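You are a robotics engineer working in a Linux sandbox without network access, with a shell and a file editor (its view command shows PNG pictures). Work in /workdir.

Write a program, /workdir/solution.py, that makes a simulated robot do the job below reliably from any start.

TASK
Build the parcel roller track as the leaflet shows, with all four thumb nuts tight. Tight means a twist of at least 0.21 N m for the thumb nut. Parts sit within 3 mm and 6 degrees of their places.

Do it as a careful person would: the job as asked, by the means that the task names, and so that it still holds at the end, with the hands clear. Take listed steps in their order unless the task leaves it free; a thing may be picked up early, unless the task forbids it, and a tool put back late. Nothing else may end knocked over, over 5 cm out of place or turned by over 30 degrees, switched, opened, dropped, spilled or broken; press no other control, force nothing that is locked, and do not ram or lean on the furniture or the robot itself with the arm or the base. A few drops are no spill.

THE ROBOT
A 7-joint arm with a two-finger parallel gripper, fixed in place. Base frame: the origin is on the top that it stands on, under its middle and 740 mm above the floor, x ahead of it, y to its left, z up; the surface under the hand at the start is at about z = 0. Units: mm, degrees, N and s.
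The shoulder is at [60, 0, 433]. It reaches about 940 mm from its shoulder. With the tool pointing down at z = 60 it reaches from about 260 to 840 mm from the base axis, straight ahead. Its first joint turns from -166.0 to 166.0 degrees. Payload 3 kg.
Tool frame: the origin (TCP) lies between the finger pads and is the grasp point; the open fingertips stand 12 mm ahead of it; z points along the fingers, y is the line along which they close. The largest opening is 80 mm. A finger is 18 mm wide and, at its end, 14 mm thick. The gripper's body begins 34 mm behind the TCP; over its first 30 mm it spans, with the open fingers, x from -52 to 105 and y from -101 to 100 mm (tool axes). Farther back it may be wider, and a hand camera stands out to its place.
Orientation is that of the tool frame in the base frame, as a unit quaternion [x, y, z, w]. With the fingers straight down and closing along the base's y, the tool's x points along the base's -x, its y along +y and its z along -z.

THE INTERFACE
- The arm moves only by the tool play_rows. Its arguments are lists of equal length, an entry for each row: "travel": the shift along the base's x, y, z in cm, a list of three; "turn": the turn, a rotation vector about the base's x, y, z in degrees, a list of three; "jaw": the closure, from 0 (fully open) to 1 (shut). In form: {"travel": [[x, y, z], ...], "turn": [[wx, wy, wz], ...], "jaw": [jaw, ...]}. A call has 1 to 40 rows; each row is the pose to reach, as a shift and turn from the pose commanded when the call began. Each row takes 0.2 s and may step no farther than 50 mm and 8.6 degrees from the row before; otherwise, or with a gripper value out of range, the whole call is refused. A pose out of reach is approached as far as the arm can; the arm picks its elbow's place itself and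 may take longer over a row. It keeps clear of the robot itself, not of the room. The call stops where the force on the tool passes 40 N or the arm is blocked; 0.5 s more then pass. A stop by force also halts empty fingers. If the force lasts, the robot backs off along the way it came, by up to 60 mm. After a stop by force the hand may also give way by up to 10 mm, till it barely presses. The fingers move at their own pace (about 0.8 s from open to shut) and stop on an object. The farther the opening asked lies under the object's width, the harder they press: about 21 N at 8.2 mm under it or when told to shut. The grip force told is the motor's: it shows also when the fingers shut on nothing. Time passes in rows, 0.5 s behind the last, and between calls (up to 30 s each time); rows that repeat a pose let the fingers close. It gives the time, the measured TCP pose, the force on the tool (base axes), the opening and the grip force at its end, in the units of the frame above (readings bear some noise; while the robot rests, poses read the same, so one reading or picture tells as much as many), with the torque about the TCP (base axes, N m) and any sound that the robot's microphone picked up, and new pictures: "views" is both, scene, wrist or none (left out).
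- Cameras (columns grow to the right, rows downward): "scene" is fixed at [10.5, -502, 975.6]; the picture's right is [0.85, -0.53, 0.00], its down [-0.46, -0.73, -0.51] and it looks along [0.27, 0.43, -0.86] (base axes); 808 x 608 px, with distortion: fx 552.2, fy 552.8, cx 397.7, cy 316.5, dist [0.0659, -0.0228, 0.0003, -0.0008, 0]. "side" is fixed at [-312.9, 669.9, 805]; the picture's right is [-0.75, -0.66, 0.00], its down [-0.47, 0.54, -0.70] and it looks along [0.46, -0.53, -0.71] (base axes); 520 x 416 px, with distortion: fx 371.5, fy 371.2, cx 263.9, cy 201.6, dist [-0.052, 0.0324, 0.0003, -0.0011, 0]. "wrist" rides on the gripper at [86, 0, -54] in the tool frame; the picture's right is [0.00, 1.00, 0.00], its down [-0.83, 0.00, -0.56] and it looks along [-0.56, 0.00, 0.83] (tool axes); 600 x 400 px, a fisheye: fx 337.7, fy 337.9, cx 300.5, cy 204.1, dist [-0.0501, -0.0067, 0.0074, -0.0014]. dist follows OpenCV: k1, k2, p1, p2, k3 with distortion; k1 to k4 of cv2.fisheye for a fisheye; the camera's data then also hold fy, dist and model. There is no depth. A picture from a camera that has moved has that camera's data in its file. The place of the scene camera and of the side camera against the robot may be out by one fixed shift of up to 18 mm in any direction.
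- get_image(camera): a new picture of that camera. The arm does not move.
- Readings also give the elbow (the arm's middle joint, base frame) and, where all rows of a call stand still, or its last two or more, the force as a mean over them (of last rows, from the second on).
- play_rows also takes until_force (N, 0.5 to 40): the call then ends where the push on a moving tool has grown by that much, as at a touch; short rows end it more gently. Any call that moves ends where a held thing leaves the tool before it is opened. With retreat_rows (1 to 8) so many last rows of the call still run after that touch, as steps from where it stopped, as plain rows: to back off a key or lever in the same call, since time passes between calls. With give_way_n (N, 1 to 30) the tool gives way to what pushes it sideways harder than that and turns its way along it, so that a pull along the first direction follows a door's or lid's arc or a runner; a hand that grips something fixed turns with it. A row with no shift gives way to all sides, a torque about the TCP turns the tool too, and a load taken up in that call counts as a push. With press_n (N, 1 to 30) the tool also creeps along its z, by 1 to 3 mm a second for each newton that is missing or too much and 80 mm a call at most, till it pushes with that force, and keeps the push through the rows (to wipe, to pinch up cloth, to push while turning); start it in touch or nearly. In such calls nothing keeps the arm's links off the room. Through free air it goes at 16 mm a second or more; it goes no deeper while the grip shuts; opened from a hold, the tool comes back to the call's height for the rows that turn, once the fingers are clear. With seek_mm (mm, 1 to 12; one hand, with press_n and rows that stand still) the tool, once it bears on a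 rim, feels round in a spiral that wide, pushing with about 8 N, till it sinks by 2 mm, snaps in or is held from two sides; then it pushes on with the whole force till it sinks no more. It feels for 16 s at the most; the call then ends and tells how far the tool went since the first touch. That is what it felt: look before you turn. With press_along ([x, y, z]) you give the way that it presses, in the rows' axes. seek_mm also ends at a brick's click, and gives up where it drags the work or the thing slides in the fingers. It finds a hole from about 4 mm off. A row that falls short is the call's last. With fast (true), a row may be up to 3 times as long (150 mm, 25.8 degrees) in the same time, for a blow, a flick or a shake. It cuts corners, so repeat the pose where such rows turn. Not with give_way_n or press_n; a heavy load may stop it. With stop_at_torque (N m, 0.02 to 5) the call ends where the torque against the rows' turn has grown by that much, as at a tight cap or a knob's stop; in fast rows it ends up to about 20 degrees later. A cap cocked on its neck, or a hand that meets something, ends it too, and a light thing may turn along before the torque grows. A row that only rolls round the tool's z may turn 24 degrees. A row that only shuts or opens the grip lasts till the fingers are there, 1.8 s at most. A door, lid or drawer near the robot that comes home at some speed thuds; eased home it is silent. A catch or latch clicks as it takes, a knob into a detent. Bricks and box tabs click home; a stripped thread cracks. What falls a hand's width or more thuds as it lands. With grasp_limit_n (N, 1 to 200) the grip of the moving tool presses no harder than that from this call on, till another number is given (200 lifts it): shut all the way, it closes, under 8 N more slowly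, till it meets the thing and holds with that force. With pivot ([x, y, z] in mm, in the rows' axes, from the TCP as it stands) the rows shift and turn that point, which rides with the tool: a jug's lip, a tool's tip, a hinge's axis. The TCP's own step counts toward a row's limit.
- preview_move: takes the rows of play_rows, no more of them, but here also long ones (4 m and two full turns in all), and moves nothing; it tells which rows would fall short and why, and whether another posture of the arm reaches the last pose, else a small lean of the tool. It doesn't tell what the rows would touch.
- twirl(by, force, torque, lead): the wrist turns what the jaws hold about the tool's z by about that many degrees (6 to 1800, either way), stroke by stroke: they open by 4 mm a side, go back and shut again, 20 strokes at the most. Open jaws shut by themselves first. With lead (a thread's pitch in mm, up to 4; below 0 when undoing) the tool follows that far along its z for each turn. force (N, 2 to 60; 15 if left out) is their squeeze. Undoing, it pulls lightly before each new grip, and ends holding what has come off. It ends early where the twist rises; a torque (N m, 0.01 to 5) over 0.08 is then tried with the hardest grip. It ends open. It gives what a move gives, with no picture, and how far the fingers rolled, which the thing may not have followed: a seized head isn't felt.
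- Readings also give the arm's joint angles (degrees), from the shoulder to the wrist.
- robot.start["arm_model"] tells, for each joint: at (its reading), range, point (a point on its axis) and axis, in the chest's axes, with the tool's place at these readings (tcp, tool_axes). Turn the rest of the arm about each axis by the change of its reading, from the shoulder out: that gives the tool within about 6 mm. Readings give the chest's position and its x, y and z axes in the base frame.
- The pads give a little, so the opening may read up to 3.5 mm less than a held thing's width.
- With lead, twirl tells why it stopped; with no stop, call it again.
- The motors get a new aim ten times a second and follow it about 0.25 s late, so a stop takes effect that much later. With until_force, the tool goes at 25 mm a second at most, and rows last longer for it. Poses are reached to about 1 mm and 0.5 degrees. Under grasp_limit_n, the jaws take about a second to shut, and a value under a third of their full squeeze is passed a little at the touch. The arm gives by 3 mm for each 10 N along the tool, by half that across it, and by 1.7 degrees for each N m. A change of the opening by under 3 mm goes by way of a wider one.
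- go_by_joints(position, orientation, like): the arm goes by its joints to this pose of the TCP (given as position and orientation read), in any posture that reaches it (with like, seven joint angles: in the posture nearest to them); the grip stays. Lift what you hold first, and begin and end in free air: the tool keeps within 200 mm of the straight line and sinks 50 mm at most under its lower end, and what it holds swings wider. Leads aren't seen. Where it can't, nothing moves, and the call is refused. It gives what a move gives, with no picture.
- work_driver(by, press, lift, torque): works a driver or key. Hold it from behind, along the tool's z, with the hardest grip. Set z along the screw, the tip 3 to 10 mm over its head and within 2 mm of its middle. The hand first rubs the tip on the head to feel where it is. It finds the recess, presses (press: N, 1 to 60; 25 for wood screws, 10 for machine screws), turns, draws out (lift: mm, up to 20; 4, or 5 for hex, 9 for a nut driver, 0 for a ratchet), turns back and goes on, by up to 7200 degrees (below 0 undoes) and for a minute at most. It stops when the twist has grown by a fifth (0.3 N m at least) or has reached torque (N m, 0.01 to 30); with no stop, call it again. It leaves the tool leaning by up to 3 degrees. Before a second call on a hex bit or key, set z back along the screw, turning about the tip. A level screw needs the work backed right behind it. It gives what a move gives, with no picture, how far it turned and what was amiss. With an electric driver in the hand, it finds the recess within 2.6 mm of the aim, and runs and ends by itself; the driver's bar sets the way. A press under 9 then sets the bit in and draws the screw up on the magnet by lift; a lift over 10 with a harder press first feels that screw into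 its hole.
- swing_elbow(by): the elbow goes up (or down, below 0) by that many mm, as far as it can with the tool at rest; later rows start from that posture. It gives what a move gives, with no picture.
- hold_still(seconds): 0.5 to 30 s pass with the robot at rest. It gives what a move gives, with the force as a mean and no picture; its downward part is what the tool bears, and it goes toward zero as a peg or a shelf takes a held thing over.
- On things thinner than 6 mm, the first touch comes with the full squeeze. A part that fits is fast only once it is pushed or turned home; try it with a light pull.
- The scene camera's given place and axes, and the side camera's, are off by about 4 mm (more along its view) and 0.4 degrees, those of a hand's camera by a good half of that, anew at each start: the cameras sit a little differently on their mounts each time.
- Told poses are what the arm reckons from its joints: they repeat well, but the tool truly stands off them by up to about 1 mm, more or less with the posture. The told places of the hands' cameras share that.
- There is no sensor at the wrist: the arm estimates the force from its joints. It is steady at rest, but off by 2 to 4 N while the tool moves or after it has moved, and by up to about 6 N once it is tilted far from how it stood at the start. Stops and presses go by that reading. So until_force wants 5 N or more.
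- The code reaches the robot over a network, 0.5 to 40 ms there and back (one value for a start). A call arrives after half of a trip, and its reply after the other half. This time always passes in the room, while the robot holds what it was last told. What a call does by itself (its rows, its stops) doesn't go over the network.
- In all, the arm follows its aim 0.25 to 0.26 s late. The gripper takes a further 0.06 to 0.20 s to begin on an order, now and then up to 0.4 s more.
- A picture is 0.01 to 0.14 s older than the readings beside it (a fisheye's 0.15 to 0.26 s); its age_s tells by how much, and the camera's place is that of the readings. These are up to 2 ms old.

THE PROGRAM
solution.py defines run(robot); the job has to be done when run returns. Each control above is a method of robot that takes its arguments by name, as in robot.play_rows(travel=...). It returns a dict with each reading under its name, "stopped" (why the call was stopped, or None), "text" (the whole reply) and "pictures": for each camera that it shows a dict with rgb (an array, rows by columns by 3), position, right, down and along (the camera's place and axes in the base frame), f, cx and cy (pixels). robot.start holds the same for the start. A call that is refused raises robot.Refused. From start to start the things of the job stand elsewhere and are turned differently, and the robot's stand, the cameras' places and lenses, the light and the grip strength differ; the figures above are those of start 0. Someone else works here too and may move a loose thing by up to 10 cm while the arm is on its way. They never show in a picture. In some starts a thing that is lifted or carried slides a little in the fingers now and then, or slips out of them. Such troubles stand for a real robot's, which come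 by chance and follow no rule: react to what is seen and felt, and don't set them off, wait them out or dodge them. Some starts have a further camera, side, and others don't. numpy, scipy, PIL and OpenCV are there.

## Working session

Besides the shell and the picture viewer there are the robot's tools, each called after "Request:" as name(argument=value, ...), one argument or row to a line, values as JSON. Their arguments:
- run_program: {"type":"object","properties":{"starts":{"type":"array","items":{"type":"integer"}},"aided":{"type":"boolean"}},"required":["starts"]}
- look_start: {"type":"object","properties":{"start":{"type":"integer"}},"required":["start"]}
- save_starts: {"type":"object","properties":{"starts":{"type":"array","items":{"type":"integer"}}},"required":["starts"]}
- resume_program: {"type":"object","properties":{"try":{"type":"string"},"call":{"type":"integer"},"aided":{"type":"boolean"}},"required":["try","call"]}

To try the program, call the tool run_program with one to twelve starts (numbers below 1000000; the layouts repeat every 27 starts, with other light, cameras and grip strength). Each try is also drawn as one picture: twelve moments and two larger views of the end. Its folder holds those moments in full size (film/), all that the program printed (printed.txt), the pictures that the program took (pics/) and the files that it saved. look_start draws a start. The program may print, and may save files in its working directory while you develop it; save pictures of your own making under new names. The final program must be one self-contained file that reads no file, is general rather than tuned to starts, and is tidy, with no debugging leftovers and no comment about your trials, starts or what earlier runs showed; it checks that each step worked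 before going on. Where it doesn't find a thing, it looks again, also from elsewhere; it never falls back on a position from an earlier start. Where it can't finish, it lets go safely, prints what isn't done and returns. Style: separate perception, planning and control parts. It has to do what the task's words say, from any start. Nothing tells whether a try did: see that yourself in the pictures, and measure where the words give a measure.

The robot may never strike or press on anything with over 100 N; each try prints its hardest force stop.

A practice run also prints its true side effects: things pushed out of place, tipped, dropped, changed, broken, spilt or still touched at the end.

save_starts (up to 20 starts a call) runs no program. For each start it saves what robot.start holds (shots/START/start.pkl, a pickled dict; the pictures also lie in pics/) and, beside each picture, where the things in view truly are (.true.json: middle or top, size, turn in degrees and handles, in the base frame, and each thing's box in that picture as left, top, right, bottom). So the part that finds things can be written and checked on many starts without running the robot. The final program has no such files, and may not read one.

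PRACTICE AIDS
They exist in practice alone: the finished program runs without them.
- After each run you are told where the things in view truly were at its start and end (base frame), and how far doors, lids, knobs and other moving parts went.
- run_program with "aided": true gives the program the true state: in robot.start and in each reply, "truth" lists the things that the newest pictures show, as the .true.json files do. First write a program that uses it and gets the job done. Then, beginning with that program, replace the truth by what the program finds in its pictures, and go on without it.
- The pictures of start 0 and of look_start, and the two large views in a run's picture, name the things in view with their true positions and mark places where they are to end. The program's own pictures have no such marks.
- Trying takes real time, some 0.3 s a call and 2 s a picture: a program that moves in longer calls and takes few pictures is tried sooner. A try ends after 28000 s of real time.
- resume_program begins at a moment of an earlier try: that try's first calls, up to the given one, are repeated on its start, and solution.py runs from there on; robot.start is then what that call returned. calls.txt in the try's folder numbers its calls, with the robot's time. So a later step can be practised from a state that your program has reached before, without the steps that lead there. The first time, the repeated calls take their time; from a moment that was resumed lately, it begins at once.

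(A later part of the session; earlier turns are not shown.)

```bash
cd /workdir/dev; cat src/00_head.py src/10_geometry.py src/20_models.py src/25_scene.py
```

```text
"""Builds the parcel roller track: rollers, end stop, keeper bars, spacers, guide rails, nuts.

The file has five parts: geometry, the parts' models, perception, planning and control.
Lengths are in mm, angles in degrees, and poses are 4 x 4 matrices in the robot's base frame.
"""
import copy
import heapq
import itertools
from dataclasses import dataclass, field, replace

import cv2
import numpy as np
from scipy import ndimage, spatial
from scipy.spatial.transform import Rotation


class Trouble(Exception):
    """A step did not work out; the message says why."""


# ======================================================================================
# Geometry
# ======================================================================================

def pose(at=(0, 0, 0), yaw=0.0, pitch=0.0, roll=0.0):
    matrix = np.eye(4)
    matrix[:3, :3] = Rotation.from_euler("ZYX", [yaw, pitch, roll], degrees=True).as_matrix()
    matrix[:3, 3] = at
    return matrix


DOWN = pose(pitch=180)


def twist(vectors):
    """The poses of shifts (first three numbers) and rotation vectors (last three)."""
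    vectors = np.asarray(vectors, float)
    matrices = np.tile(np.eye(4), (*vectors.shape[:-1], 1, 1))
    matrices[..., :3, :3] = Rotation.from_rotvec(vectors[..., 3:], degrees=True).as_matrix()
    matrices[..., :3, 3] = vectors[..., :3]
    return matrices


def rotation_vector(matrix):
    return Rotation.from_matrix(matrix[:3, :3]).as_rotvec(degrees=True)


def inverse(matrix):
    return np.linalg.inv(matrix)


def apply(matrix, points):
    return np.asarray(points, float) @ matrix[:3, :3].T + matrix[:3, 3]


def shifted(matrix, by):
    moved = matrix.copy()
    moved[:3, 3] += by
    return moved


def raised(matrix, height):
    return shifted(matrix, (0, 0, height))


def heading(vector):
    return float(np.degrees(np.arctan2(vector[1], vector[0])))


def wrapped(angle, period=360.0):
    return (angle + period / 2) % period - period / 2


def length(vectors):
    return np.linalg.norm(vectors, axis=-1)


def unit(vectors):
    return vectors / np.maximum(length(vectors), 1e-9)[..., None]


def apart(first, second):
    """The horizontal distance of two poses."""
    return float(length(first[:2, 3] - second[:2, 3]))


def are_close(first, second, shift, turn):
    return bool(length(first[:3, 3] - second[:3, 3]) < shift
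                and length(rotation_vector(first @ inverse(second))) < turn)


def line_samples(start, end, step):
    """Points along a straight edge, and the edge's direction at each of them."""
    count = max(1, int(length(end - start) / step))
    share = (np.arange(count)[:, None] + 0.5) / count
    return start + share * (end - start), np.tile(unit(end - start), (count, 1))


def slab_span(start, direction, half):
    """The stretch of the rays start + t * direction that lies within +-half."""
    direction = np.where(np.abs(direction) < 1e-9, 1e-9, direction)
    first, second = (-half - start) / direction, (half - start) / direction
    return np.minimum(first, second), np.maximum(first, second)


def signed_distance(excess):
    """The distance from a body, given how far a point lies beyond its bounds along each axis."""
    return length(np.maximum(excess, 0)) + np.minimum(excess.max(axis=-1), 0)


class Solid:
    """A convex body; subclasses describe it in its own axes."""

    def __init__(self, frame, half):
        self.frame, self.half = frame, np.asarray(half, float)
        self.to_local = inverse(frame)

    def moved(self, matrix):
        return type(self)(matrix @ self.frame, self.half)

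    def grown(self, by):
        return type(self)(self.frame, self.half + by)

    def distance(self, points):
        return signed_distance(self.excess(apply(self.to_local, points)))

    def hides(self, eye, points):
        """Which of the points lie behind the body as seen from the eye."""
        start = apply(self.to_local, eye)
        direction = apply(self.to_local, points) - start
        enter, leave = self.span(start, direction)
        return np.minimum(leave, 1.0) - np.maximum(enter, 0.0) > 0.3 / length(direction)

    def edges(self, eye, step):
        """Points and directions on the edges that face the eye."""
        pieces = self.local_edges(apply(self.to_local, eye), step)
        if not pieces:
            return np.zeros((0, 3)), np.zeros((0, 3))
        points, directions = (np.vstack(column) for column in zip(*pieces))
        return apply(self.frame, points), directions @ self.frame[:3, :3].T


class Box(Solid):
    @classmethod
    def spanning(cls, x, y, z):
        limits = np.array([x, y, z], float)
        return cls(pose(limits.mean(axis=1)), np.ptp(limits, axis=1) / 2)

    def excess(self, points):
        return np.abs(points) - self.half

    def span(self, start, direction):
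        enter, leave = slab_span(start, direction, self.half)
        return enter.max(axis=-1), leave.min(axis=-1)

    def local_edges(self, eye, step):
        pieces = []
        for axis, signs in itertools.product(range(3), itertools.product((-1, 1), repeat=2)):
            across = [other for other in range(3) if other != axis]
            if (eye[across] * signs > self.half[across]).any():
                start, end = -self.half, self.half.copy()
                start[across] = end[across] = self.half[across] * signs
                pieces.append(line_samples(start, end, max(step, self.half[axis] / 30)))
        return pieces


class Rod(Solid):
    """A cylinder along its z; half holds the radius twice, then half the length."""

    @classmethod
    def upright(cls, radius, z, at=(0, 0)):
        return cls(pose((*at, np.mean(z))), (radius, radius, np.ptp(z) / 2))

    @classmethod
    def along_x(cls, radius, x):
        return cls(pose((np.mean(x), 0, 0), pitch=90), (radius, radius, np.ptp(x) / 2))

    def excess(self, points):
        return np.stack([length(points[..., :2]) - self.half[0],
                         np.abs(points[..., 2]) - self.half[2]], axis=-1)

    def span(self, start, direction):
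        square = np.maximum((direction[..., :2] ** 2).sum(axis=-1), 1e-9)
        middle = -(direction[..., :2] @ start[:2]) / square
        spread = middle ** 2 - (start[:2] @ start[:2] - self.half[0] ** 2) / square
        spread = np.sqrt(np.maximum(spread, 0))
        enter, leave = slab_span(start[2], direction[..., 2], self.half[2])
        return np.maximum(enter, middle - spread), np.minimum(leave, middle + spread)

    def rim(self, side, step):
        count = max(12, int(2 * np.pi * self.half[0] / step))
        angle = np.arange(count) * 2 * np.pi / count
        cos, sin = np.cos(angle), np.sin(angle)
        return (np.c_[cos, sin, np.full(count, side)] * self.half,
                np.c_[-sin, cos, np.zeros(count)])

    def shows_end(self, side, eye):
        """Whether an end faces the eye, at more than a grazing angle."""
        return eye[2] * side - self.half[2] > 0.12 * length(eye[:2])

    def local_edges(self, eye, step):
        radius, pieces = self.half[0], []
        for side in (-1, 1):
            points, directions = self.rim(side, step)
            seen = self.shows_end(side, eye) | (points[:, :2] @ eye[:2] > radius ** 2)
            pieces.append((points[seen], directions[seen]))
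            if length(eye[:2]) > 1.5 * radius:
                angle = np.arctan2(eye[1], eye[0]) + side * np.arccos(radius / length(eye[:2]))
                foot = np.array([np.cos(angle), np.sin(angle), -1]) * self.half
                pieces.append(line_samples(foot, foot * (1, 1, -1), max(step, self.half[2] / 10)))
        return pieces


class Bore(Rod):
    """A through hole: it shows its near rim and neither hides nor blocks anything."""

    def distance(self, points):
        return np.full(np.shape(points)[:-1], np.inf)

    def hides(self, eye, points):
        return np.zeros(len(points), bool)

    def local_edges(self, eye, step):
        return [self.rim(side, step) for side in (-1, 1) if self.shows_end(side, eye)]


def placed(solids, matrix):
    return [solid.moved(matrix) for solid in solids]


def hidden(solids, eye, points):
    mask = np.zeros(len(points), bool)
    for solid in solids:
        mask |= solid.hides(eye, points)
    return mask


def gap(solids, centres, radii):
    """The least distance of spheres (last but one axis) from the solids."""
    least = np.full(np.shape(centres)[:-2], np.inf)
    for solid in solids:
        least = np.minimum(least, (solid.distance(centres) - radii).min(axis=-1))
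    return least


# ======================================================================================
# The parts in their own axes: x runs along a part, and the fingers close along its y
# ======================================================================================

def ramp(value, low, high):
    return np.clip((value - low) / (high - low), 0, 1)


def excess_of(colours, weights):
    """A colour difference, relative to the colour's brightness."""
    return colours @ np.array(weights, np.float32) / (colours.max(axis=-1) + 12)


def blue(colours):
    return ramp(excess_of(colours, (-1, 0, 1)), 0.2, 0.36)


def green(colours):
    return ramp(np.minimum(excess_of(colours, (-1, 1, 0)), excess_of(colours, (0, 1, -1))),
                0.10, 0.25)


def red(colours):
    return ramp(excess_of(colours, (1, -1, 0)), 0.36, 0.48)


def yellow(colours):
    return ramp(excess_of(colours, (0, 1, -1)), 0.32, 0.48)


def yellowish(colours):
    """Yellow, even where glare has washed it out."""
    return ramp(excess_of(colours, (0, 1, -1)), 0.2, 0.34)


def woodiness(colours):
    return excess_of(colours, (1, 0, -1)) - red(colours) - yellow(colours)


def grey(colours):
    """Bare metal and white plastic are cooler in colour than the table and the wooden racks."""
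    coolness = ramp(excess_of(colours, (-1, 0, 1)), -0.24, 0.02)
    return coolness * (1 - blue(colours)) * (1 - green(colours))


def lightness(colours):
    """How much lighter each pixel is than its surroundings."""
    levels = np.log(colours.max(axis=-1) + 8)
    return 2.5 * (levels - cv2.blur(levels, (31, 31)))


def whiteness(colours):
    dazzle = 0.2 * ramp(colours.min(axis=-1), 220, 240)
    return lightness(colours) + dazzle - ramp(excess_of(colours, (1, 0, -1)), 0.28, 0.42)


def darkness(colours):
    return -lightness(colours)


@dataclass(eq=False)
class Model:
    """A part's solids and the colour to look for; lines are edges that no solid accounts for."""
    name: str
    solids: list
    tint: object = None
    step: float = 3.0
    lines: list = field(default_factory=list)

    def edges(self, eye):
        pieces = [solid.edges(eye, self.step) for solid in self.solids]
        pieces += [line_samples(*np.array(line, float), self.step) for line in self.lines]
        points, directions = (np.vstack(column) for column in zip(*pieces))
        seen = ~hidden([solid.grown(-0.05) for solid in self.solids], eye, points)
        return points[seen], directions[seen]


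@dataclass(eq=False)
class Stance:
    """A way for a part to lie.

    It has the range of the middle's height, half the size from above, the turn from the part's
    upright pose, and how far it may roll and pitch from that.
    """
    heights: tuple
    outline: tuple
    turn: np.ndarray = field(default_factory=pose)
    sway: tuple = (0, 0)

    @property
    def is_round(self):
        return self.outline[0] == self.outline[1]


@dataclass(eq=False)
class Kind(Model):
    """A kind of loose part, how it is told from its surroundings and how it may be gripped.

    half is half its size, and sure is the edge support that leaves no doubt of a find. The grip
    lies one of the rises above its middle and one of the slides along it, and leans by a pitch.
    Each of the twins is a pose in which it looks the same, and each of the skews is a move that
    the closing fingers can give it. Let go at a slant of up to righting, it falls upright.
    """
    look: object = None
    sure: float = 0.0
    half: tuple = ()
    stances: tuple = ()
    rises: tuple = ()
    slides: tuple = (0,)
    pitches: tuple = (0, 12, -12, 24, -24, 31, 38, 45)
    twins: tuple = (pose(), pose(yaw=180))
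    skews: tuple = ()
    righting: float = 0.0

    @property
    def width(self):
        return 2 * self.half[1]

    @property
    def is_ring(self):
        return self.half[0] == self.half[1]

    @property
    def is_bar(self):
        return self.half[0] > 100

    @property
    def is_roller(self):
        return self.half[1] == self.half[2]

    @property
    def skin(self):
        """Points at which the part shows its own colour from any side."""
        if self.is_ring:
            return Rod(pose(), np.multiply(self.half, (0.75, 0.75, 1))).rim(1, 9)[0]
        return np.outer(np.linspace(-0.75, 0.75, 12), (self.half[0], 0, 0))

    @property
    def ends(self):
        return np.outer((-1, 1), (0 if self.is_ring else self.half[0] - 13, 0, 0))


def roller(name, tint):
    solids = [Rod.along_x(15, (-63, 63)), Rod.along_x(14.6, (-64.5, 64.5)),
              Rod.along_x(3.8, (66, 77.6)), Rod.along_x(3.8, (-77.6, -66))]
    stances = [Stance(heights, (64, 15), sway=(0, pitch))
               for heights, pitch in (((15, 27), 4), ((22, 42), 16), ((42, 68), 16))]
    return Kind(name, solids, tint, 2.0, look=tint or grey, sure=0.37, half=(78, 15, 15),
                stances=stances, rises=(4, 7.5, 11), slides=(0, 22, -22, 43, -43),
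                righting=9,
                twins=[pose(yaw=yaw, roll=roll) for yaw in (0, 180) for roll in range(-36, 37, 6)],
                skews=[pose((0, -1.5, 0)), pose((0, 1.5, 0))]
                + [pose(yaw=yaw) for yaw in (-15, 15, -28, 28, -40, 40, -49, 49)])


def bar(name, thickness, tint, look):
    z = (-thickness / 2, thickness / 2)
    solids = [Box.spanning((-185, 185), (-9.5, 9.5), z), Bore.upright(4.7, z, (172, 0)),
              Bore.upright(4.7, z, (-172, 0))]
    stances = [Stance((z[1], z[1] + 20), (185, 9.5), sway=(0, 2)),
               Stance((9, 27), (185, 8), pose(roll=90), (35, 2)),
               Stance((22, 62), (185, 9.5), sway=(0, 8))]
    return Kind(name, solids, tint, 1.2, look=look, sure=0.47, half=(185, 9.5, z[1]),
                stances=stances, rises=(4, 6.5), slides=(0, 22, -22, 45, -45, 65, -65),
                pitches=(0, 12, -12), skews=[pose(roll=roll) for roll in (-5, 5, -10, 10)],
                righting=45)


def ring(name, solids, bore, **traits):
    """A part that goes over a stud; the first of its solids is the widest and the uppermost."""
    radius, top = solids[0].half[0], solids[0].frame[2, 3] + solids[0].half[2]
    stances = [Stance((top, top + 9), (radius, radius)),
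               Stance((top, top + 9), (radius, radius), sway=(30, 30)),
               Stance((radius - 1, radius + 9), (top, radius), pose(pitch=90), (0, 8)),
               Stance((20, 62), (radius, radius), sway=(20, 20)),
               Stance((20, 62), (top, radius), pose(pitch=90), (0, 8))]
    return Kind(name, solids + [Bore.upright(bore, (-top, top))], None, 1.5,
                half=(radius, radius, top), stances=stances, righting=27,
                pitches=(0, 15, -15, 28, 38, 47, -38, -47),
                twins=[pose(yaw=yaw) for yaw in range(0, 360, 20)], **traits)


STEEL_ROLLER = roller("steel roller", None)
BRAKE_ROLLER = roller("brake roller", green)
END_STOP = Kind("end stop", [Box.spanning((-62, 62), (-4, 4), (-25, 25)),
                             Box.spanning((62, 78), (-4, 4), (-25, -16)),
                             Box.spanning((-78, -62), (-4, 4), (-25, -16))],
                red, 2.5, look=red, sure=0.3, half=(78, 4, 25), stances=[Stance((25, 38), (64, 9))],
                rises=(19,), slides=(0, 20, -20, 40, -40),
                skews=[pose(roll=roll) for roll in (-6, 6, -12, 12, -18, 18)])
KEEPER_BAR = bar("keeper bar", 4, None, grey)
GUIDE_RAIL = bar("guide rail", 12, yellowish, yellow)
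SPACER = ring("spacer", [Rod.upright(9, (-10, 10))], 4.4,
              look=whiteness, sure=0.43, rises=(11,))
THUMB_NUT = ring("thumb nut", [Rod.upright(13.8, (-3.5, 7.5)), Rod.upright(8, (-7.5, -3.5))], 4.1,
                 look=darkness, sure=0.52, rises=(10.5,))
KINDS = [GUIDE_RAIL, KEEPER_BAR, BRAKE_ROLLER, STEEL_ROLLER, END_STOP, THUMB_NUT, SPACER]

RAIL_TOP, STUD_TOP = 40.0, 90.0
STUDS = list(itertools.product((-172, 172), (-78, 78)))
NOTCHES = [-140 + 42 * index for index in range(7)] + [147]


def frame_model():
    """The frame: x points to its red end."""
    solids = [Box.spanning((-185, 185), y, (4, RAIL_TOP)) for y in ((-88, -68), (68, 88))]
    solids += [Box.spanning((x - 15, x + 15), (-68, 68), (4, 11.5)) for x in (-165, 0, 165)]
    solids += [Rod.upright(3.95, (RAIL_TOP, STUD_TOP), stud) for stud in STUDS]
    lines = [((x + lip, 68.5 * side, RAIL_TOP), (x + lip, 79 * side, RAIL_TOP))
             for x, lip, side in itertools.product(NOTCHES, (-6.4, 6.4), (-1, 1))]
    return Model("frame", solids, None, 3.0, lines)


FRAME = frame_model()


def finger_solids(opening):
    """The fingers in the tool's axes, a little oversize."""
    solids = []
    for side in (-1, 1):
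        tip, root = np.sort(side * (opening / 2 + np.array([(-0.5, 15), (2, 30)])))
        solids += [Box.spanning((-10, 10), tip, (-9, 12)), Box.spanning((-12, 12), root, (-45, -7))]
    return solids


def finger_lines(side):
    """The edges of one open finger that the hand camera sees."""
    lines = [((9, 49.3, -5), (9, 49.3, 8)), ((9, 54.26, -5), (9, 54.26, 8)),
             ((9, 41, 9.09), (9, 52.5, 9.09)), ((7, 48.04, -6), (-7, 48.04, -6)),
             ((-8.28, 41, -6), (-8.28, 47.5, -6))]
    return list(np.array(lines) * (1, side, 1))


OPEN_FINGERS = Model("fingers", [], None, 0.5, finger_lines(-1) + finger_lines(1))
FINGER_WHITE = [(9, y, z) for y in (-51.8, 51.8) for z in range(-4, 8, 2)]


def outline(*corners):
    return list(zip(corners, corners[1:] + corners[:1]))


TABLE_HALF = (399, 599)
TABLE = Model("table", [], None, 12.0, outline(*[
    (x * TABLE_HALF[0], y * TABLE_HALF[1], 0) for x, y in ((-1, -1), (1, -1), (1, 1), (-1, 1))]))
LEAFLET = Model("leaflet", [], None, 8.0,
                outline((0, -210, 0), (148.5, -210, 257.2), (148.5, 210, 257.2), (0, 210, 0)))

# In the table's axes, x towards the wall: wall, window sill and what the next tables carry.
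FURNITURE = [Box.spanning((400, 900), (-2000, 2000), (-500, 2000)),
             Box.spanning((338, 400), (-2000, 2000), (296, 350)),
             Box.spanning((-400, 400), (680, 2000), (0, 100)),
             Box.spanning((-400, 400), (-2000, -680), (0, 100))]
LEAFLET_BOARD = Box(pose((77.7, 0, 126.6), pitch=30), (4, 212, 151))
GROUND = Box.spanning((-2000, 2000), (-2000, 2000), (-500, 0))
FRAME_BLOCK = Box.spanning((-187, 187), (-93, 93), (0, STUD_TOP))
RED_CROSSBAR = Box.spanning((130, 200), (-68, 68), (0, 75))


@dataclass(eq=False)
class Part:
    """A part at a pose; stance and support tell how it was last seen."""
    model: Kind
    where: np.ndarray
    stance: Stance = None
    support: float = 0.0

    @property
    def solids(self):
        return placed(self.model.solids, self.where)

    def offset_from(self, where):
        """How far its ends are from where they would be at another pose."""
        ends = self.model.ends
        return float(length(apply(self.where, ends) - apply(where, ends)).max())


def solids_of(parts):
    return [solid for part in parts for solid in part.solids]


@dataclass
class Room:
    table: np.ndarray
    leaflet: np.ndarray

    @property
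    def furniture(self):
        solids = placed(FURNITURE, self.table) + [LEAFLET_BOARD.moved(self.leaflet)]
        return [solid.grown(2) for solid in solids]

    @property
    def cover(self):
        """What hides the table from the camera."""
        return OWN_BASE + self.furniture[1:2] + self.furniture[-1:]


class Racks:
    """The wooden racks, which are low plates with pegs, on the covered cells of a chart."""

    PLATE, PEGS = 8.0, 23.0

    def __init__(self, chart, covered):
        outside, inside = (np.maximum(ndimage.distance_transform_edt(cells) - 0.5, 0)
                           for cells in (~covered, covered))
        self.chart, self.margins = chart, chart.cell * (outside - inside)

    def margin(self, points):
        """How far the points lie beside the racks, as seen from above."""
        return self.chart.look_up(self.margins, points)

    def distance(self, points, heights):
        return signed_distance(np.stack([self.margin(points), points[..., 2] - heights], axis=-1))


@dataclass
class Scene:
    """What is known of the workplace.

    The built parts are kept in the frame's axes. felt holds spots where a finger met something,
    and failed the tool poses that went wrong.
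    """
    room: Room
    frame: np.ndarray
    racks: Racks
    loose: list = field(default_factory=list)
    built: list = field(default_factory=list)
    felt: list = field(default_factory=list)
    failed: list = field(default_factory=list)

    def work(self):
        """The solids of the frame and of all that has been built on it."""
        return placed(FRAME.solids + solids_of(self.built), self.frame)

    def things(self, without=None):
        return self.work() + solids_of(part for part in self.loose if part is not without)

    def obstacles(self, without=None):
        return [GROUND] + self.room.furniture + self.felt + self.things(without)

    def airspace(self, floor=58):
        """The generous bounds that the arm stays outside of; floor is the height of the clutter."""
        tall = [part.solids[0] for part in self.loose
                if part.where[2, 3] + part.model.half[2] > floor + 20]
        return [GROUND.grown(floor), FRAME_BLOCK.moved(self.frame)] + self.room.furniture + tall
```

```bash
cd /workdir/dev; cat src/30_views.py src/35_charts.py src/40_room.py
```

```text
# ======================================================================================
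# Perception: pictures, and fitting a model's edges to them
# ======================================================================================

CAMERA_MOUNT = pose((85.7, 0, -55.5), pitch=-34.24) @ pose(yaw=90)
SMALL_STEPS = twist(0.05 * np.eye(6))


def edge_field(colours):
    """Each pixel's edge strength (0 to 1), as a vector at twice the angle of its gradient."""
    levels = cv2.GaussianBlur(np.log(colours + 12), (0, 0), 0.8)
    across = cv2.Sobel(levels, cv2.CV_32F, 1, 0, scale=1 / 8)
    down = cv2.Sobel(levels, cv2.CV_32F, 0, 1, scale=1 / 8)
    vectors = np.stack([across ** 2 - down ** 2, 2 * across * down], axis=-1).sum(axis=-2)
    return vectors / ((across ** 2 + down ** 2).sum(axis=-1, keepdims=True) + 0.003)


class View:
    """One picture of the hand camera, with the pose of the tool that took it."""

    def __init__(self, picture, tool, opening):
        self.tool, self.mount = tool, CAMERA_MOUNT
        self.focal = np.array([picture["f"], picture.get("fy", picture["f"])])
        self.centre = np.array([picture["cx"], picture["cy"]])
        self.distortion = np.array(picture["dist"][:4])
        self.image = np.asarray(picture["rgb"], np.float32)[..., :3]
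        self.size = np.array(self.image.shape[1::-1])
        self.cover = placed(finger_solids(opening), tool)
        self.fields = {}

    @property
    def eye(self):
        return apply(self.tool, self.mount[:3, 3])

    def from_pose(self, tool):
        """The same camera at another pose of the tool, to tell what it would show there."""
        other = copy.copy(self)
        other.tool, other.cover = tool, placed(finger_solids(80), tool)
        return other

    def behind(self, solids):
        """The same picture, with what the solids hide left out."""
        other = copy.copy(self)
        other.cover = self.cover + solids
        return other

    def sharpness(self, points):
        """A measure of how near and how steeply the camera looks down on the points."""
        rays = points - self.eye
        return 100 * np.abs(rays[..., 2]) / length(rays) ** 2

    def project(self, points):
        camera = self.tool @ self.mount
        local = (np.asarray(points) - camera[:3, 3]) @ camera[:3, :3]
        off_axis = np.maximum(length(local[..., :2]), 1e-9)
        angle = np.minimum(np.arctan2(off_axis, local[..., 2]), 1.4)
        bent = angle * np.polyval([*self.distortion[::-1], 1.0], angle ** 2)
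        return local[..., :2] * (bent / off_axis)[..., None] * self.focal + self.centre

    def shows(self, points, cover=(), border=4):
        """Which points are inside the picture and not hidden by the fingers or by cover."""
        pixels = self.project(points)
        inside = ((pixels > border) & (pixels < self.size - 1 - border)).all(axis=-1)
        inside &= (length(pixels - self.centre) < 335) & (pixels[..., 1] < self.size[1] - 25)
        inside[inside] = ~hidden([*self.cover, *cover], self.eye, points[inside])
        return inside

    def colours(self, pixels):
        grid = np.asarray(pixels, np.float32).reshape(len(pixels), -1, 2)
        found = cv2.remap(self.image, grid, None, cv2.INTER_LINEAR,
                          borderMode=cv2.BORDER_REPLICATE)
        return found.reshape(*np.shape(pixels)[:-1], 3)

    def layer(self, measure):
        if measure not in self.fields:
            self.fields[measure] = measure(self.image)
        return self.fields[measure]

    def edges(self, blur, tint=None):
        """The picture's edge field; with a tint, the edges of other colours count for less."""
        near = 1.0 if tint is None else cv2.dilate(self.layer(tint), np.ones((5, 5)))[..., None]
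        return cv2.GaussianBlur(self.layer(edge_field) * (0.15 + 0.85 * near), (0, 0), blur)


class Trace:
    """Sample points on a model's visible edges in one view, and the contrast across them."""

    STEP = 0.5

    def __init__(self, view, model, where, reach, cover=()):
        self.view, self.reach = view, reach
        eye = apply(inverse(where), view.eye)
        points, directions = model.edges(eye)
        seen = view.shows(apply(where, points), cover)
        self.points, self.directions = points[seen], directions[seen]
        self.pixels = view.project(apply(where, self.points))
        ahead = view.project(apply(where, self.points + 0.1 * self.directions))
        self.tangents = unit(ahead - self.pixels)
        self.normals = self.tangents[:, ::-1] * (-1, 1)
        self.offsets = np.arange(-reach, reach + 0.01, self.STEP)
        self.contrast, self.strength = self.measure(model.tint)

    def measure(self, tint):
        if not len(self.points):
            return np.zeros((2, 0, len(self.offsets)))
        across = np.arange(-self.reach - 2, self.reach + 2.01, self.STEP)
        line = self.pixels[:, None] + across[:, None] * self.normals[:, None]
        colours = np.mean([self.view.colours(line + slide * self.tangents[:, None])
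                           for slide in (-1.2, 0, 1.2)], axis=0)
        contrast = length(colours[:, 6:-2] - colours[:, 2:-6])
        relative = contrast / (length(colours[:, 4:-4]) + 40)
        strength = relative / (relative + 0.12)
        if tint is not None:
            share = tint(colours)
            strength *= 0.15 + 0.85 * np.maximum(share[:, 8:], share[:, :-8])
        return contrast, strength

    def slopes(self, where):
        """How far the points move across their edges for each mm and degree of the pose."""
        moved = self.view.project([apply(where @ step, self.points) for step in SMALL_STEPS])
        return ((moved - self.pixels) * self.normals).sum(axis=-1).T / 0.05

    def nearest_edges(self):
        """For each point, the offset of the most likely edge in the picture, and its weight."""
        left, middle, right = self.contrast[:, :-2], self.contrast[:, 1:-1], self.contrast[:, 2:]
        merit = np.where((middle >= left) & (middle > right), self.strength[:, 1:-1], 0)
        nearness = np.exp(-(self.offsets[1:-1] / self.reach) ** 2)
        pick = np.arange(len(merit)), (merit * nearness).argmax(axis=1)
        curve = np.minimum(left[pick] - 2 * middle[pick] + right[pick], -1e-6)
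        fine = np.clip(0.5 * (left[pick] - right[pick]) / curve, -0.5, 0.5)
        return self.offsets[1:-1][pick[1]] + fine * self.STEP, merit[pick]


@dataclass
class Fit:
    where: np.ndarray
    support: float
    spread: np.ndarray


def best_of(finds):
    return max(finds, key=lambda found: found.support)


def robust_step(rows, offsets, weights, prior, drift, scale):
    """A least-squares step that discounts stray edges and is held back by a prior."""
    stiffness = np.diag(1 / np.maximum(prior, 1e-4) ** 2)
    step = np.zeros(len(prior))
    for width in np.array([3, 2, 1.4, 1, 1]) * scale:
        trust = weights / (1 + ((offsets - rows @ step) / width) ** 2) ** 2
        normal = rows.T @ (rows * trust[:, None]) + stiffness
        step = np.linalg.solve(normal, rows.T @ (trust * offsets) - stiffness @ drift)
    return step, np.sqrt(np.diag(np.linalg.inv(normal)))


def visible_traces(model, where, views, reach, cover):
    traces = [Trace(view, model, where, reach, cover) for view in views]
    return [trace for trace in traces if len(trace.points)]


def edge_support(model, where, views, cover=()):
    """The mean strength of the edges that lie where the model has them."""
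    found = [trace.nearest_edges() for trace in visible_traces(model, where, views, 2, cover)]
    if not found:
        return 0.0
    offsets, weights = (np.concatenate(column) for column in zip(*found))
    return float(np.mean(weights * np.exp(-(offsets / 1.3) ** 2)))


def alignment(view, points, directions, poses, blur, tint=None):
    """For each of many poses, how well some points on a model's edges lie on the picture's."""
    def pixels_of(spots, frames):
        return view.project(spots @ frames[..., :3, :3].swapaxes(-1, -2) + frames[..., None, :3, 3])

    pixels = pixels_of(points, poses)
    tangents = unit(pixels_of(points + directions, poses) - pixels)
    found = cv2.remap(view.edges(blur, tint), np.float32(pixels), None, cv2.INTER_LINEAR)
    return (found[..., 0] * (tangents[..., 1] ** 2 - tangents[..., 0] ** 2)
            - found[..., 1] * 2 * tangents[..., 0] * tangents[..., 1]).sum(axis=1)


def scan(model, where, views, extent, cover=()):
    """The best pose on a grid of shifts and turns; extent gives the range of each of the six."""
    traces = visible_traces(model, where, views, 1, cover)
    if not traces:
        return where
    rows = np.vstack([trace.slopes(where) for trace in traces])
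    pixel_range = np.percentile(np.abs(rows), 97, axis=0) * extent
    for stride in (2, 3, 4, 6, 9, 14, 20):
        counts = np.ceil(pixel_range / stride).astype(int)
        if np.prod(2 * counts + 1) < 1500:
            break
    poses = where @ twist(np.array(list(itertools.product(
        *[np.linspace(-size, size, 2 * count + 1) for size, count in zip(extent, counts)]))))
    merit = 0.0
    for trace in traces:
        some = slice(None, None, 1 + len(rows) // 300)
        merit += alignment(trace.view, trace.points[some], trace.directions[some], poses,
                           stride / 2, model.tint)
    return poses[merit.argmax()]


def fit(model, where, views, prior, cover=(), reaches=(6, 4, 3, 2, 2)):
    """Moves the model onto the pictures' edges; prior tells how unsure each of the six is."""
    prior, drift = np.array(prior, float), np.zeros(6)
    spread = prior
    for reach in reaches:
        traces = visible_traces(model, where, views, reach, cover)
        if not traces:
            return Fit(where, 0.0, prior)
        rows = np.vstack([trace.slopes(where) for trace in traces])
        offsets, weights = (np.concatenate(column)
                            for column in zip(*[trace.nearest_edges() for trace in traces]))
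        step, spread = robust_step(rows, offsets, weights, prior, drift, reach / 2.5)
        where, drift = where @ twist(step), drift + step
    return Fit(where, edge_support(model, where, views, cover), spread)


class Calibration:
    """The camera's true mount and its white balance, from the open fingers in its pictures."""

    def __init__(self, views):
        own = [view.from_pose(np.eye(4)) for view in views]
        for view in own:
            view.cover = []
        starts = [pose(CAMERA_MOUNT[:3, 2] * depth) for depth in range(-18, 19, 6)]
        rough = [scan(OPEN_FINGERS, start, own, (7, 8, 6, 0, 0, 0)) for start in starts]
        prior = (3, 3, 3, 0.25, 0.25, 0.25)
        found = best_of(fit(OPEN_FINGERS, where, own, prior) for where in rough)
        if found.support < 0.5:
            raise Trouble("the hand camera does not show the fingers")
        self.mount = inverse(found.where) @ CAMERA_MOUNT
        whites = np.vstack([view.colours(view.project(apply(found.where, FINGER_WHITE)))[:, None]
                            for view in own])[:, 0]
        whites = whites[whites.max(axis=1) <= np.median(whites.max(axis=1))]
        self.gain = np.float32(np.median(whites.mean(axis=1, keepdims=True) / whites, axis=0))

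    def correct(self, view):
        view.mount, view.image, view.fields = self.mount, view.image * self.gain, {}
        return view


# ======================================================================================
# Perception: charts of the table, and matching outlines on them
# ======================================================================================

class Chart:
    """A grid of cells on a level plane; its columns run along the origin's x, its rows along y."""

    def __init__(self, origin, half, cell):
        self.origin, self.cell = origin, cell
        x, y = np.meshgrid(*[np.arange(-size, size + 0.01, cell) for size in half])
        self.points = apply(origin, np.stack([x, y, np.zeros_like(x)], axis=-1))

    def look_up(self, layer, points):
        """A layer's values under some points."""
        columns, rows, _ = np.moveaxis((points - self.points[0, 0]) @ self.origin[:3, :3], -1, 0)
        return ndimage.map_coordinates(layer, [rows / self.cell, columns / self.cell],
                                       order=1, mode="nearest")

    def mosaic(self, views, measure, cover=()):
        """The mean of measure(colours) over the views, the near and steep ones counting most.

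        It also tells which cells any view shows.
        """
        size = self.points.shape[1::-1]
        total, weights = 0.0, np.zeros(size[::-1], np.float32)
        for view in views:
            coarse = self.points[1::3, 1::3]
            weight = view.shows(coarse, cover) * view.sharpness(coarse) ** 8
            weight = cv2.resize(weight.astype(np.float32), size, interpolation=cv2.INTER_NEAREST)
            weight = cv2.erode(weight, np.ones((3, 3), np.uint8))
            if weight.any():
                values = measure(view.colours(view.project(self.points)))
                total = total + np.atleast_3d(values) * weight[..., None]
                weights += weight
        return total / np.maximum(weights, 1e-20)[..., None], weights > 0

    def matches(self, layers, template, reach, yaws, count=1, spacing=0.0, combine=sum):
        """The best (score, pose) pairs of a template(x, y, yaw).

        The template's kernels take the layers in turn.
        """
        cells = int(reach / self.cell) + 1
        x, y = np.meshgrid(*[np.arange(-cells, cells + 1) * self.cell] * 2)
        best, best_yaw = np.full(layers.shape[:2], -np.inf), np.zeros(layers.shape[:2])
        planes = cv2.split(np.float32(layers))
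        for yaw in yaws:
            cos, sin = np.cos(np.radians(yaw)), np.sin(np.radians(yaw))
            kernels = template(cos * x + sin * y, cos * y - sin * x, yaw)
            score = combine([
                cv2.filter2D(plane, -1, np.float32(kernel), borderType=cv2.BORDER_REPLICATE)
                for plane, kernel in zip(itertools.cycle(planes), kernels)])
            best_yaw[score > best] = yaw
            best = np.maximum(best, score)
        window = 1 + 2 * int(1 + spacing / self.cell)
        peaks = np.argwhere(best == ndimage.maximum_filter(best, window))
        peaks = sorted(map(tuple, peaks), key=lambda peak: -best[peak])[:count]
        best_yaw += heading(self.origin[:3, 0])
        return [(float(best[peak]), pose(self.points[peak], best_yaw[peak])) for peak in peaks]


def mean_over(region):
    return region / max(region.sum(), 1e-9)


def oblong(x, y, half_length, half_width):
    return (np.abs(x) <= half_length) & (np.abs(y) <= half_width)


def outline_template(half_length, half_width, blur):
    """A rectangle's four sides, to be matched on an edge field."""
    def template(x, y, yaw):
        ends = np.exp(-((np.abs(x) - half_length) / blur) ** 2) * (np.abs(y) < half_width)
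        sides = np.exp(-((np.abs(y) - half_width) / blur) ** 2) * (np.abs(x) < half_length)
        kernel = (ends - sides) / (ends + sides).sum()
        return kernel * np.cos(np.radians(2 * yaw)), kernel * np.sin(np.radians(2 * yaw))
    return template


# ======================================================================================
# Perception: the room and the frame
# ======================================================================================

FRAME_SUPPORT = 0.2


def find_room(views):
    """The table by its outline, and the leaflet that stands at its far side."""
    chart = Chart(pose((300, 0, 0)), (760, 1000), 8)
    edges, _ = chart.mosaic(views, edge_field, OWN_BASE)
    _, table = chart.matches(edges, outline_template(*TABLE_HALF, 7), 730,
                             np.arange(-90, 90, 1.5))[0]
    if (table[:3, 3] - SHOULDER) @ table[:3, 0] < 0:
        table = table @ pose(yaw=180)
    table = scan(TABLE, table, views, (12, 12, 0, 0, 0, 1.2), OWN_BASE)
    table = fit(TABLE, table, views, (8, 8, 0, 0, 0, 1), OWN_BASE)
    stands = table.where @ twist([(x, y, 3, 0, 0, yaw) for x, y, yaw in itertools.product(
        range(110, 270, 7), range(-300, 300, 9), range(-8, 9, 2))])
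    points, directions = (column[::5] for column in LEAFLET.edges(SHOULDER))
    merit = sum(alignment(view, points, directions, stands, 2.5) for view in views)
    leaflet = scan(LEAFLET, stands[merit.argmax()], views, (6, 6, 0, 0, 2, 1.5))
    leaflet = fit(LEAFLET, leaflet, views, (5, 5, 2, 0, 2, 1))
    if min(table.support, leaflet.support) < 0.15:
        raise Trouble("the table and the leaflet were not made out")
    return Room(table.where, leaflet.where)


def frame_template(x, y, yaw):
    """The frame from above, to be matched on a blue and a red layer."""
    rails = oblong(x, np.abs(y) - 78, 185, 11)
    blue_bars, red_bar = oblong(np.abs(x + 82.5) - 82.5, y, 13, 62), oblong(x - 165, y, 13, 62)
    around = oblong(x, y, 205, 110) & ~rails & ~blue_bars
    return (mean_over(rails | blue_bars) - mean_over(around), 0.4 * mean_over(red_bar))


def find_frame(room, views, built=()):
    """The frame's pose, anywhere on the table; built are the parts on it, in its axes."""
    chart = Chart(raised(room.table, 22), TABLE_HALF, 5)
    layers, _ = chart.mosaic(views, lambda colours: np.dstack([blue(colours), red(colours)]),
                             room.cover)
    places = [shifted(where, (0, 0, -where[2, 3])) for _, where in chart.matches(
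        layers, frame_template, 235, range(0, 360, 3), 4 if built else 1)]
    found = best_of(measure_frame(where, best_views(views, where, 4, room.cover),
                                  12 if built else 6, room.cover, built) for where in places)
    if found.support < 0.7 * FRAME_SUPPORT:
        raise Trouble("the frame was not found")
    return found.where


def measure_frame(where, views, doubt, cover, built=()):
    """The frame's fit on the table, near a pose that is known to within about doubt."""
    def hiding(frame):
        return cover + placed(solids_of(built), frame)

    where = scan(FRAME, where, views, (doubt, doubt, 0, 0, 0, doubt / 3), hiding(where))
    return fit(FRAME, where, views, (2, 2, 0, 0, 0, 0.7), hiding(where), (4, 3, 2, 2))


def find_racks(room, views):
    """The racks, by their warm colour; the gaps that the parts on them leave are filled in."""
    chart = Chart(raised(room.table, Racks.PLATE), np.subtract(TABLE_HALF, 15), 3)
    warmth, seen = chart.mosaic(views, woodiness, room.cover)
    wood = np.uint8(seen & (warmth[..., 0] > np.median(warmth[seen]) + 0.105))
    wood = cv2.morphologyEx(wood, cv2.MORPH_OPEN, np.ones((3, 3)))
    labels, count = ndimage.label(cv2.morphologyEx(wood, cv2.MORPH_CLOSE, np.ones((15, 23))))
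    for cells in (labels == label + 1 for label in range(count)):
        wood[(cells.cumsum(axis=0) > 0) & (cells[::-1].cumsum(axis=0)[::-1] > 0)] = 1
    return Racks(chart, ndimage.binary_opening(wood, np.ones((5, 5))))


def best_views(views, where, count, cover=()):
    """The views that show a place best."""
    points = apply(where, [(-8, 0, 0), (8, 0, 0), (0, -8, 0), (0, 8, 0), (0, 0, 8)]) + (0, 0, 3)
    merits = np.array([np.mean(view.shows(points, cover) * view.sharpness(points))
                       for view in views])
    return [views[index] for index in np.argsort(-merits)[:count]
            if merits[index] > 0.35 * merits.max()]
```

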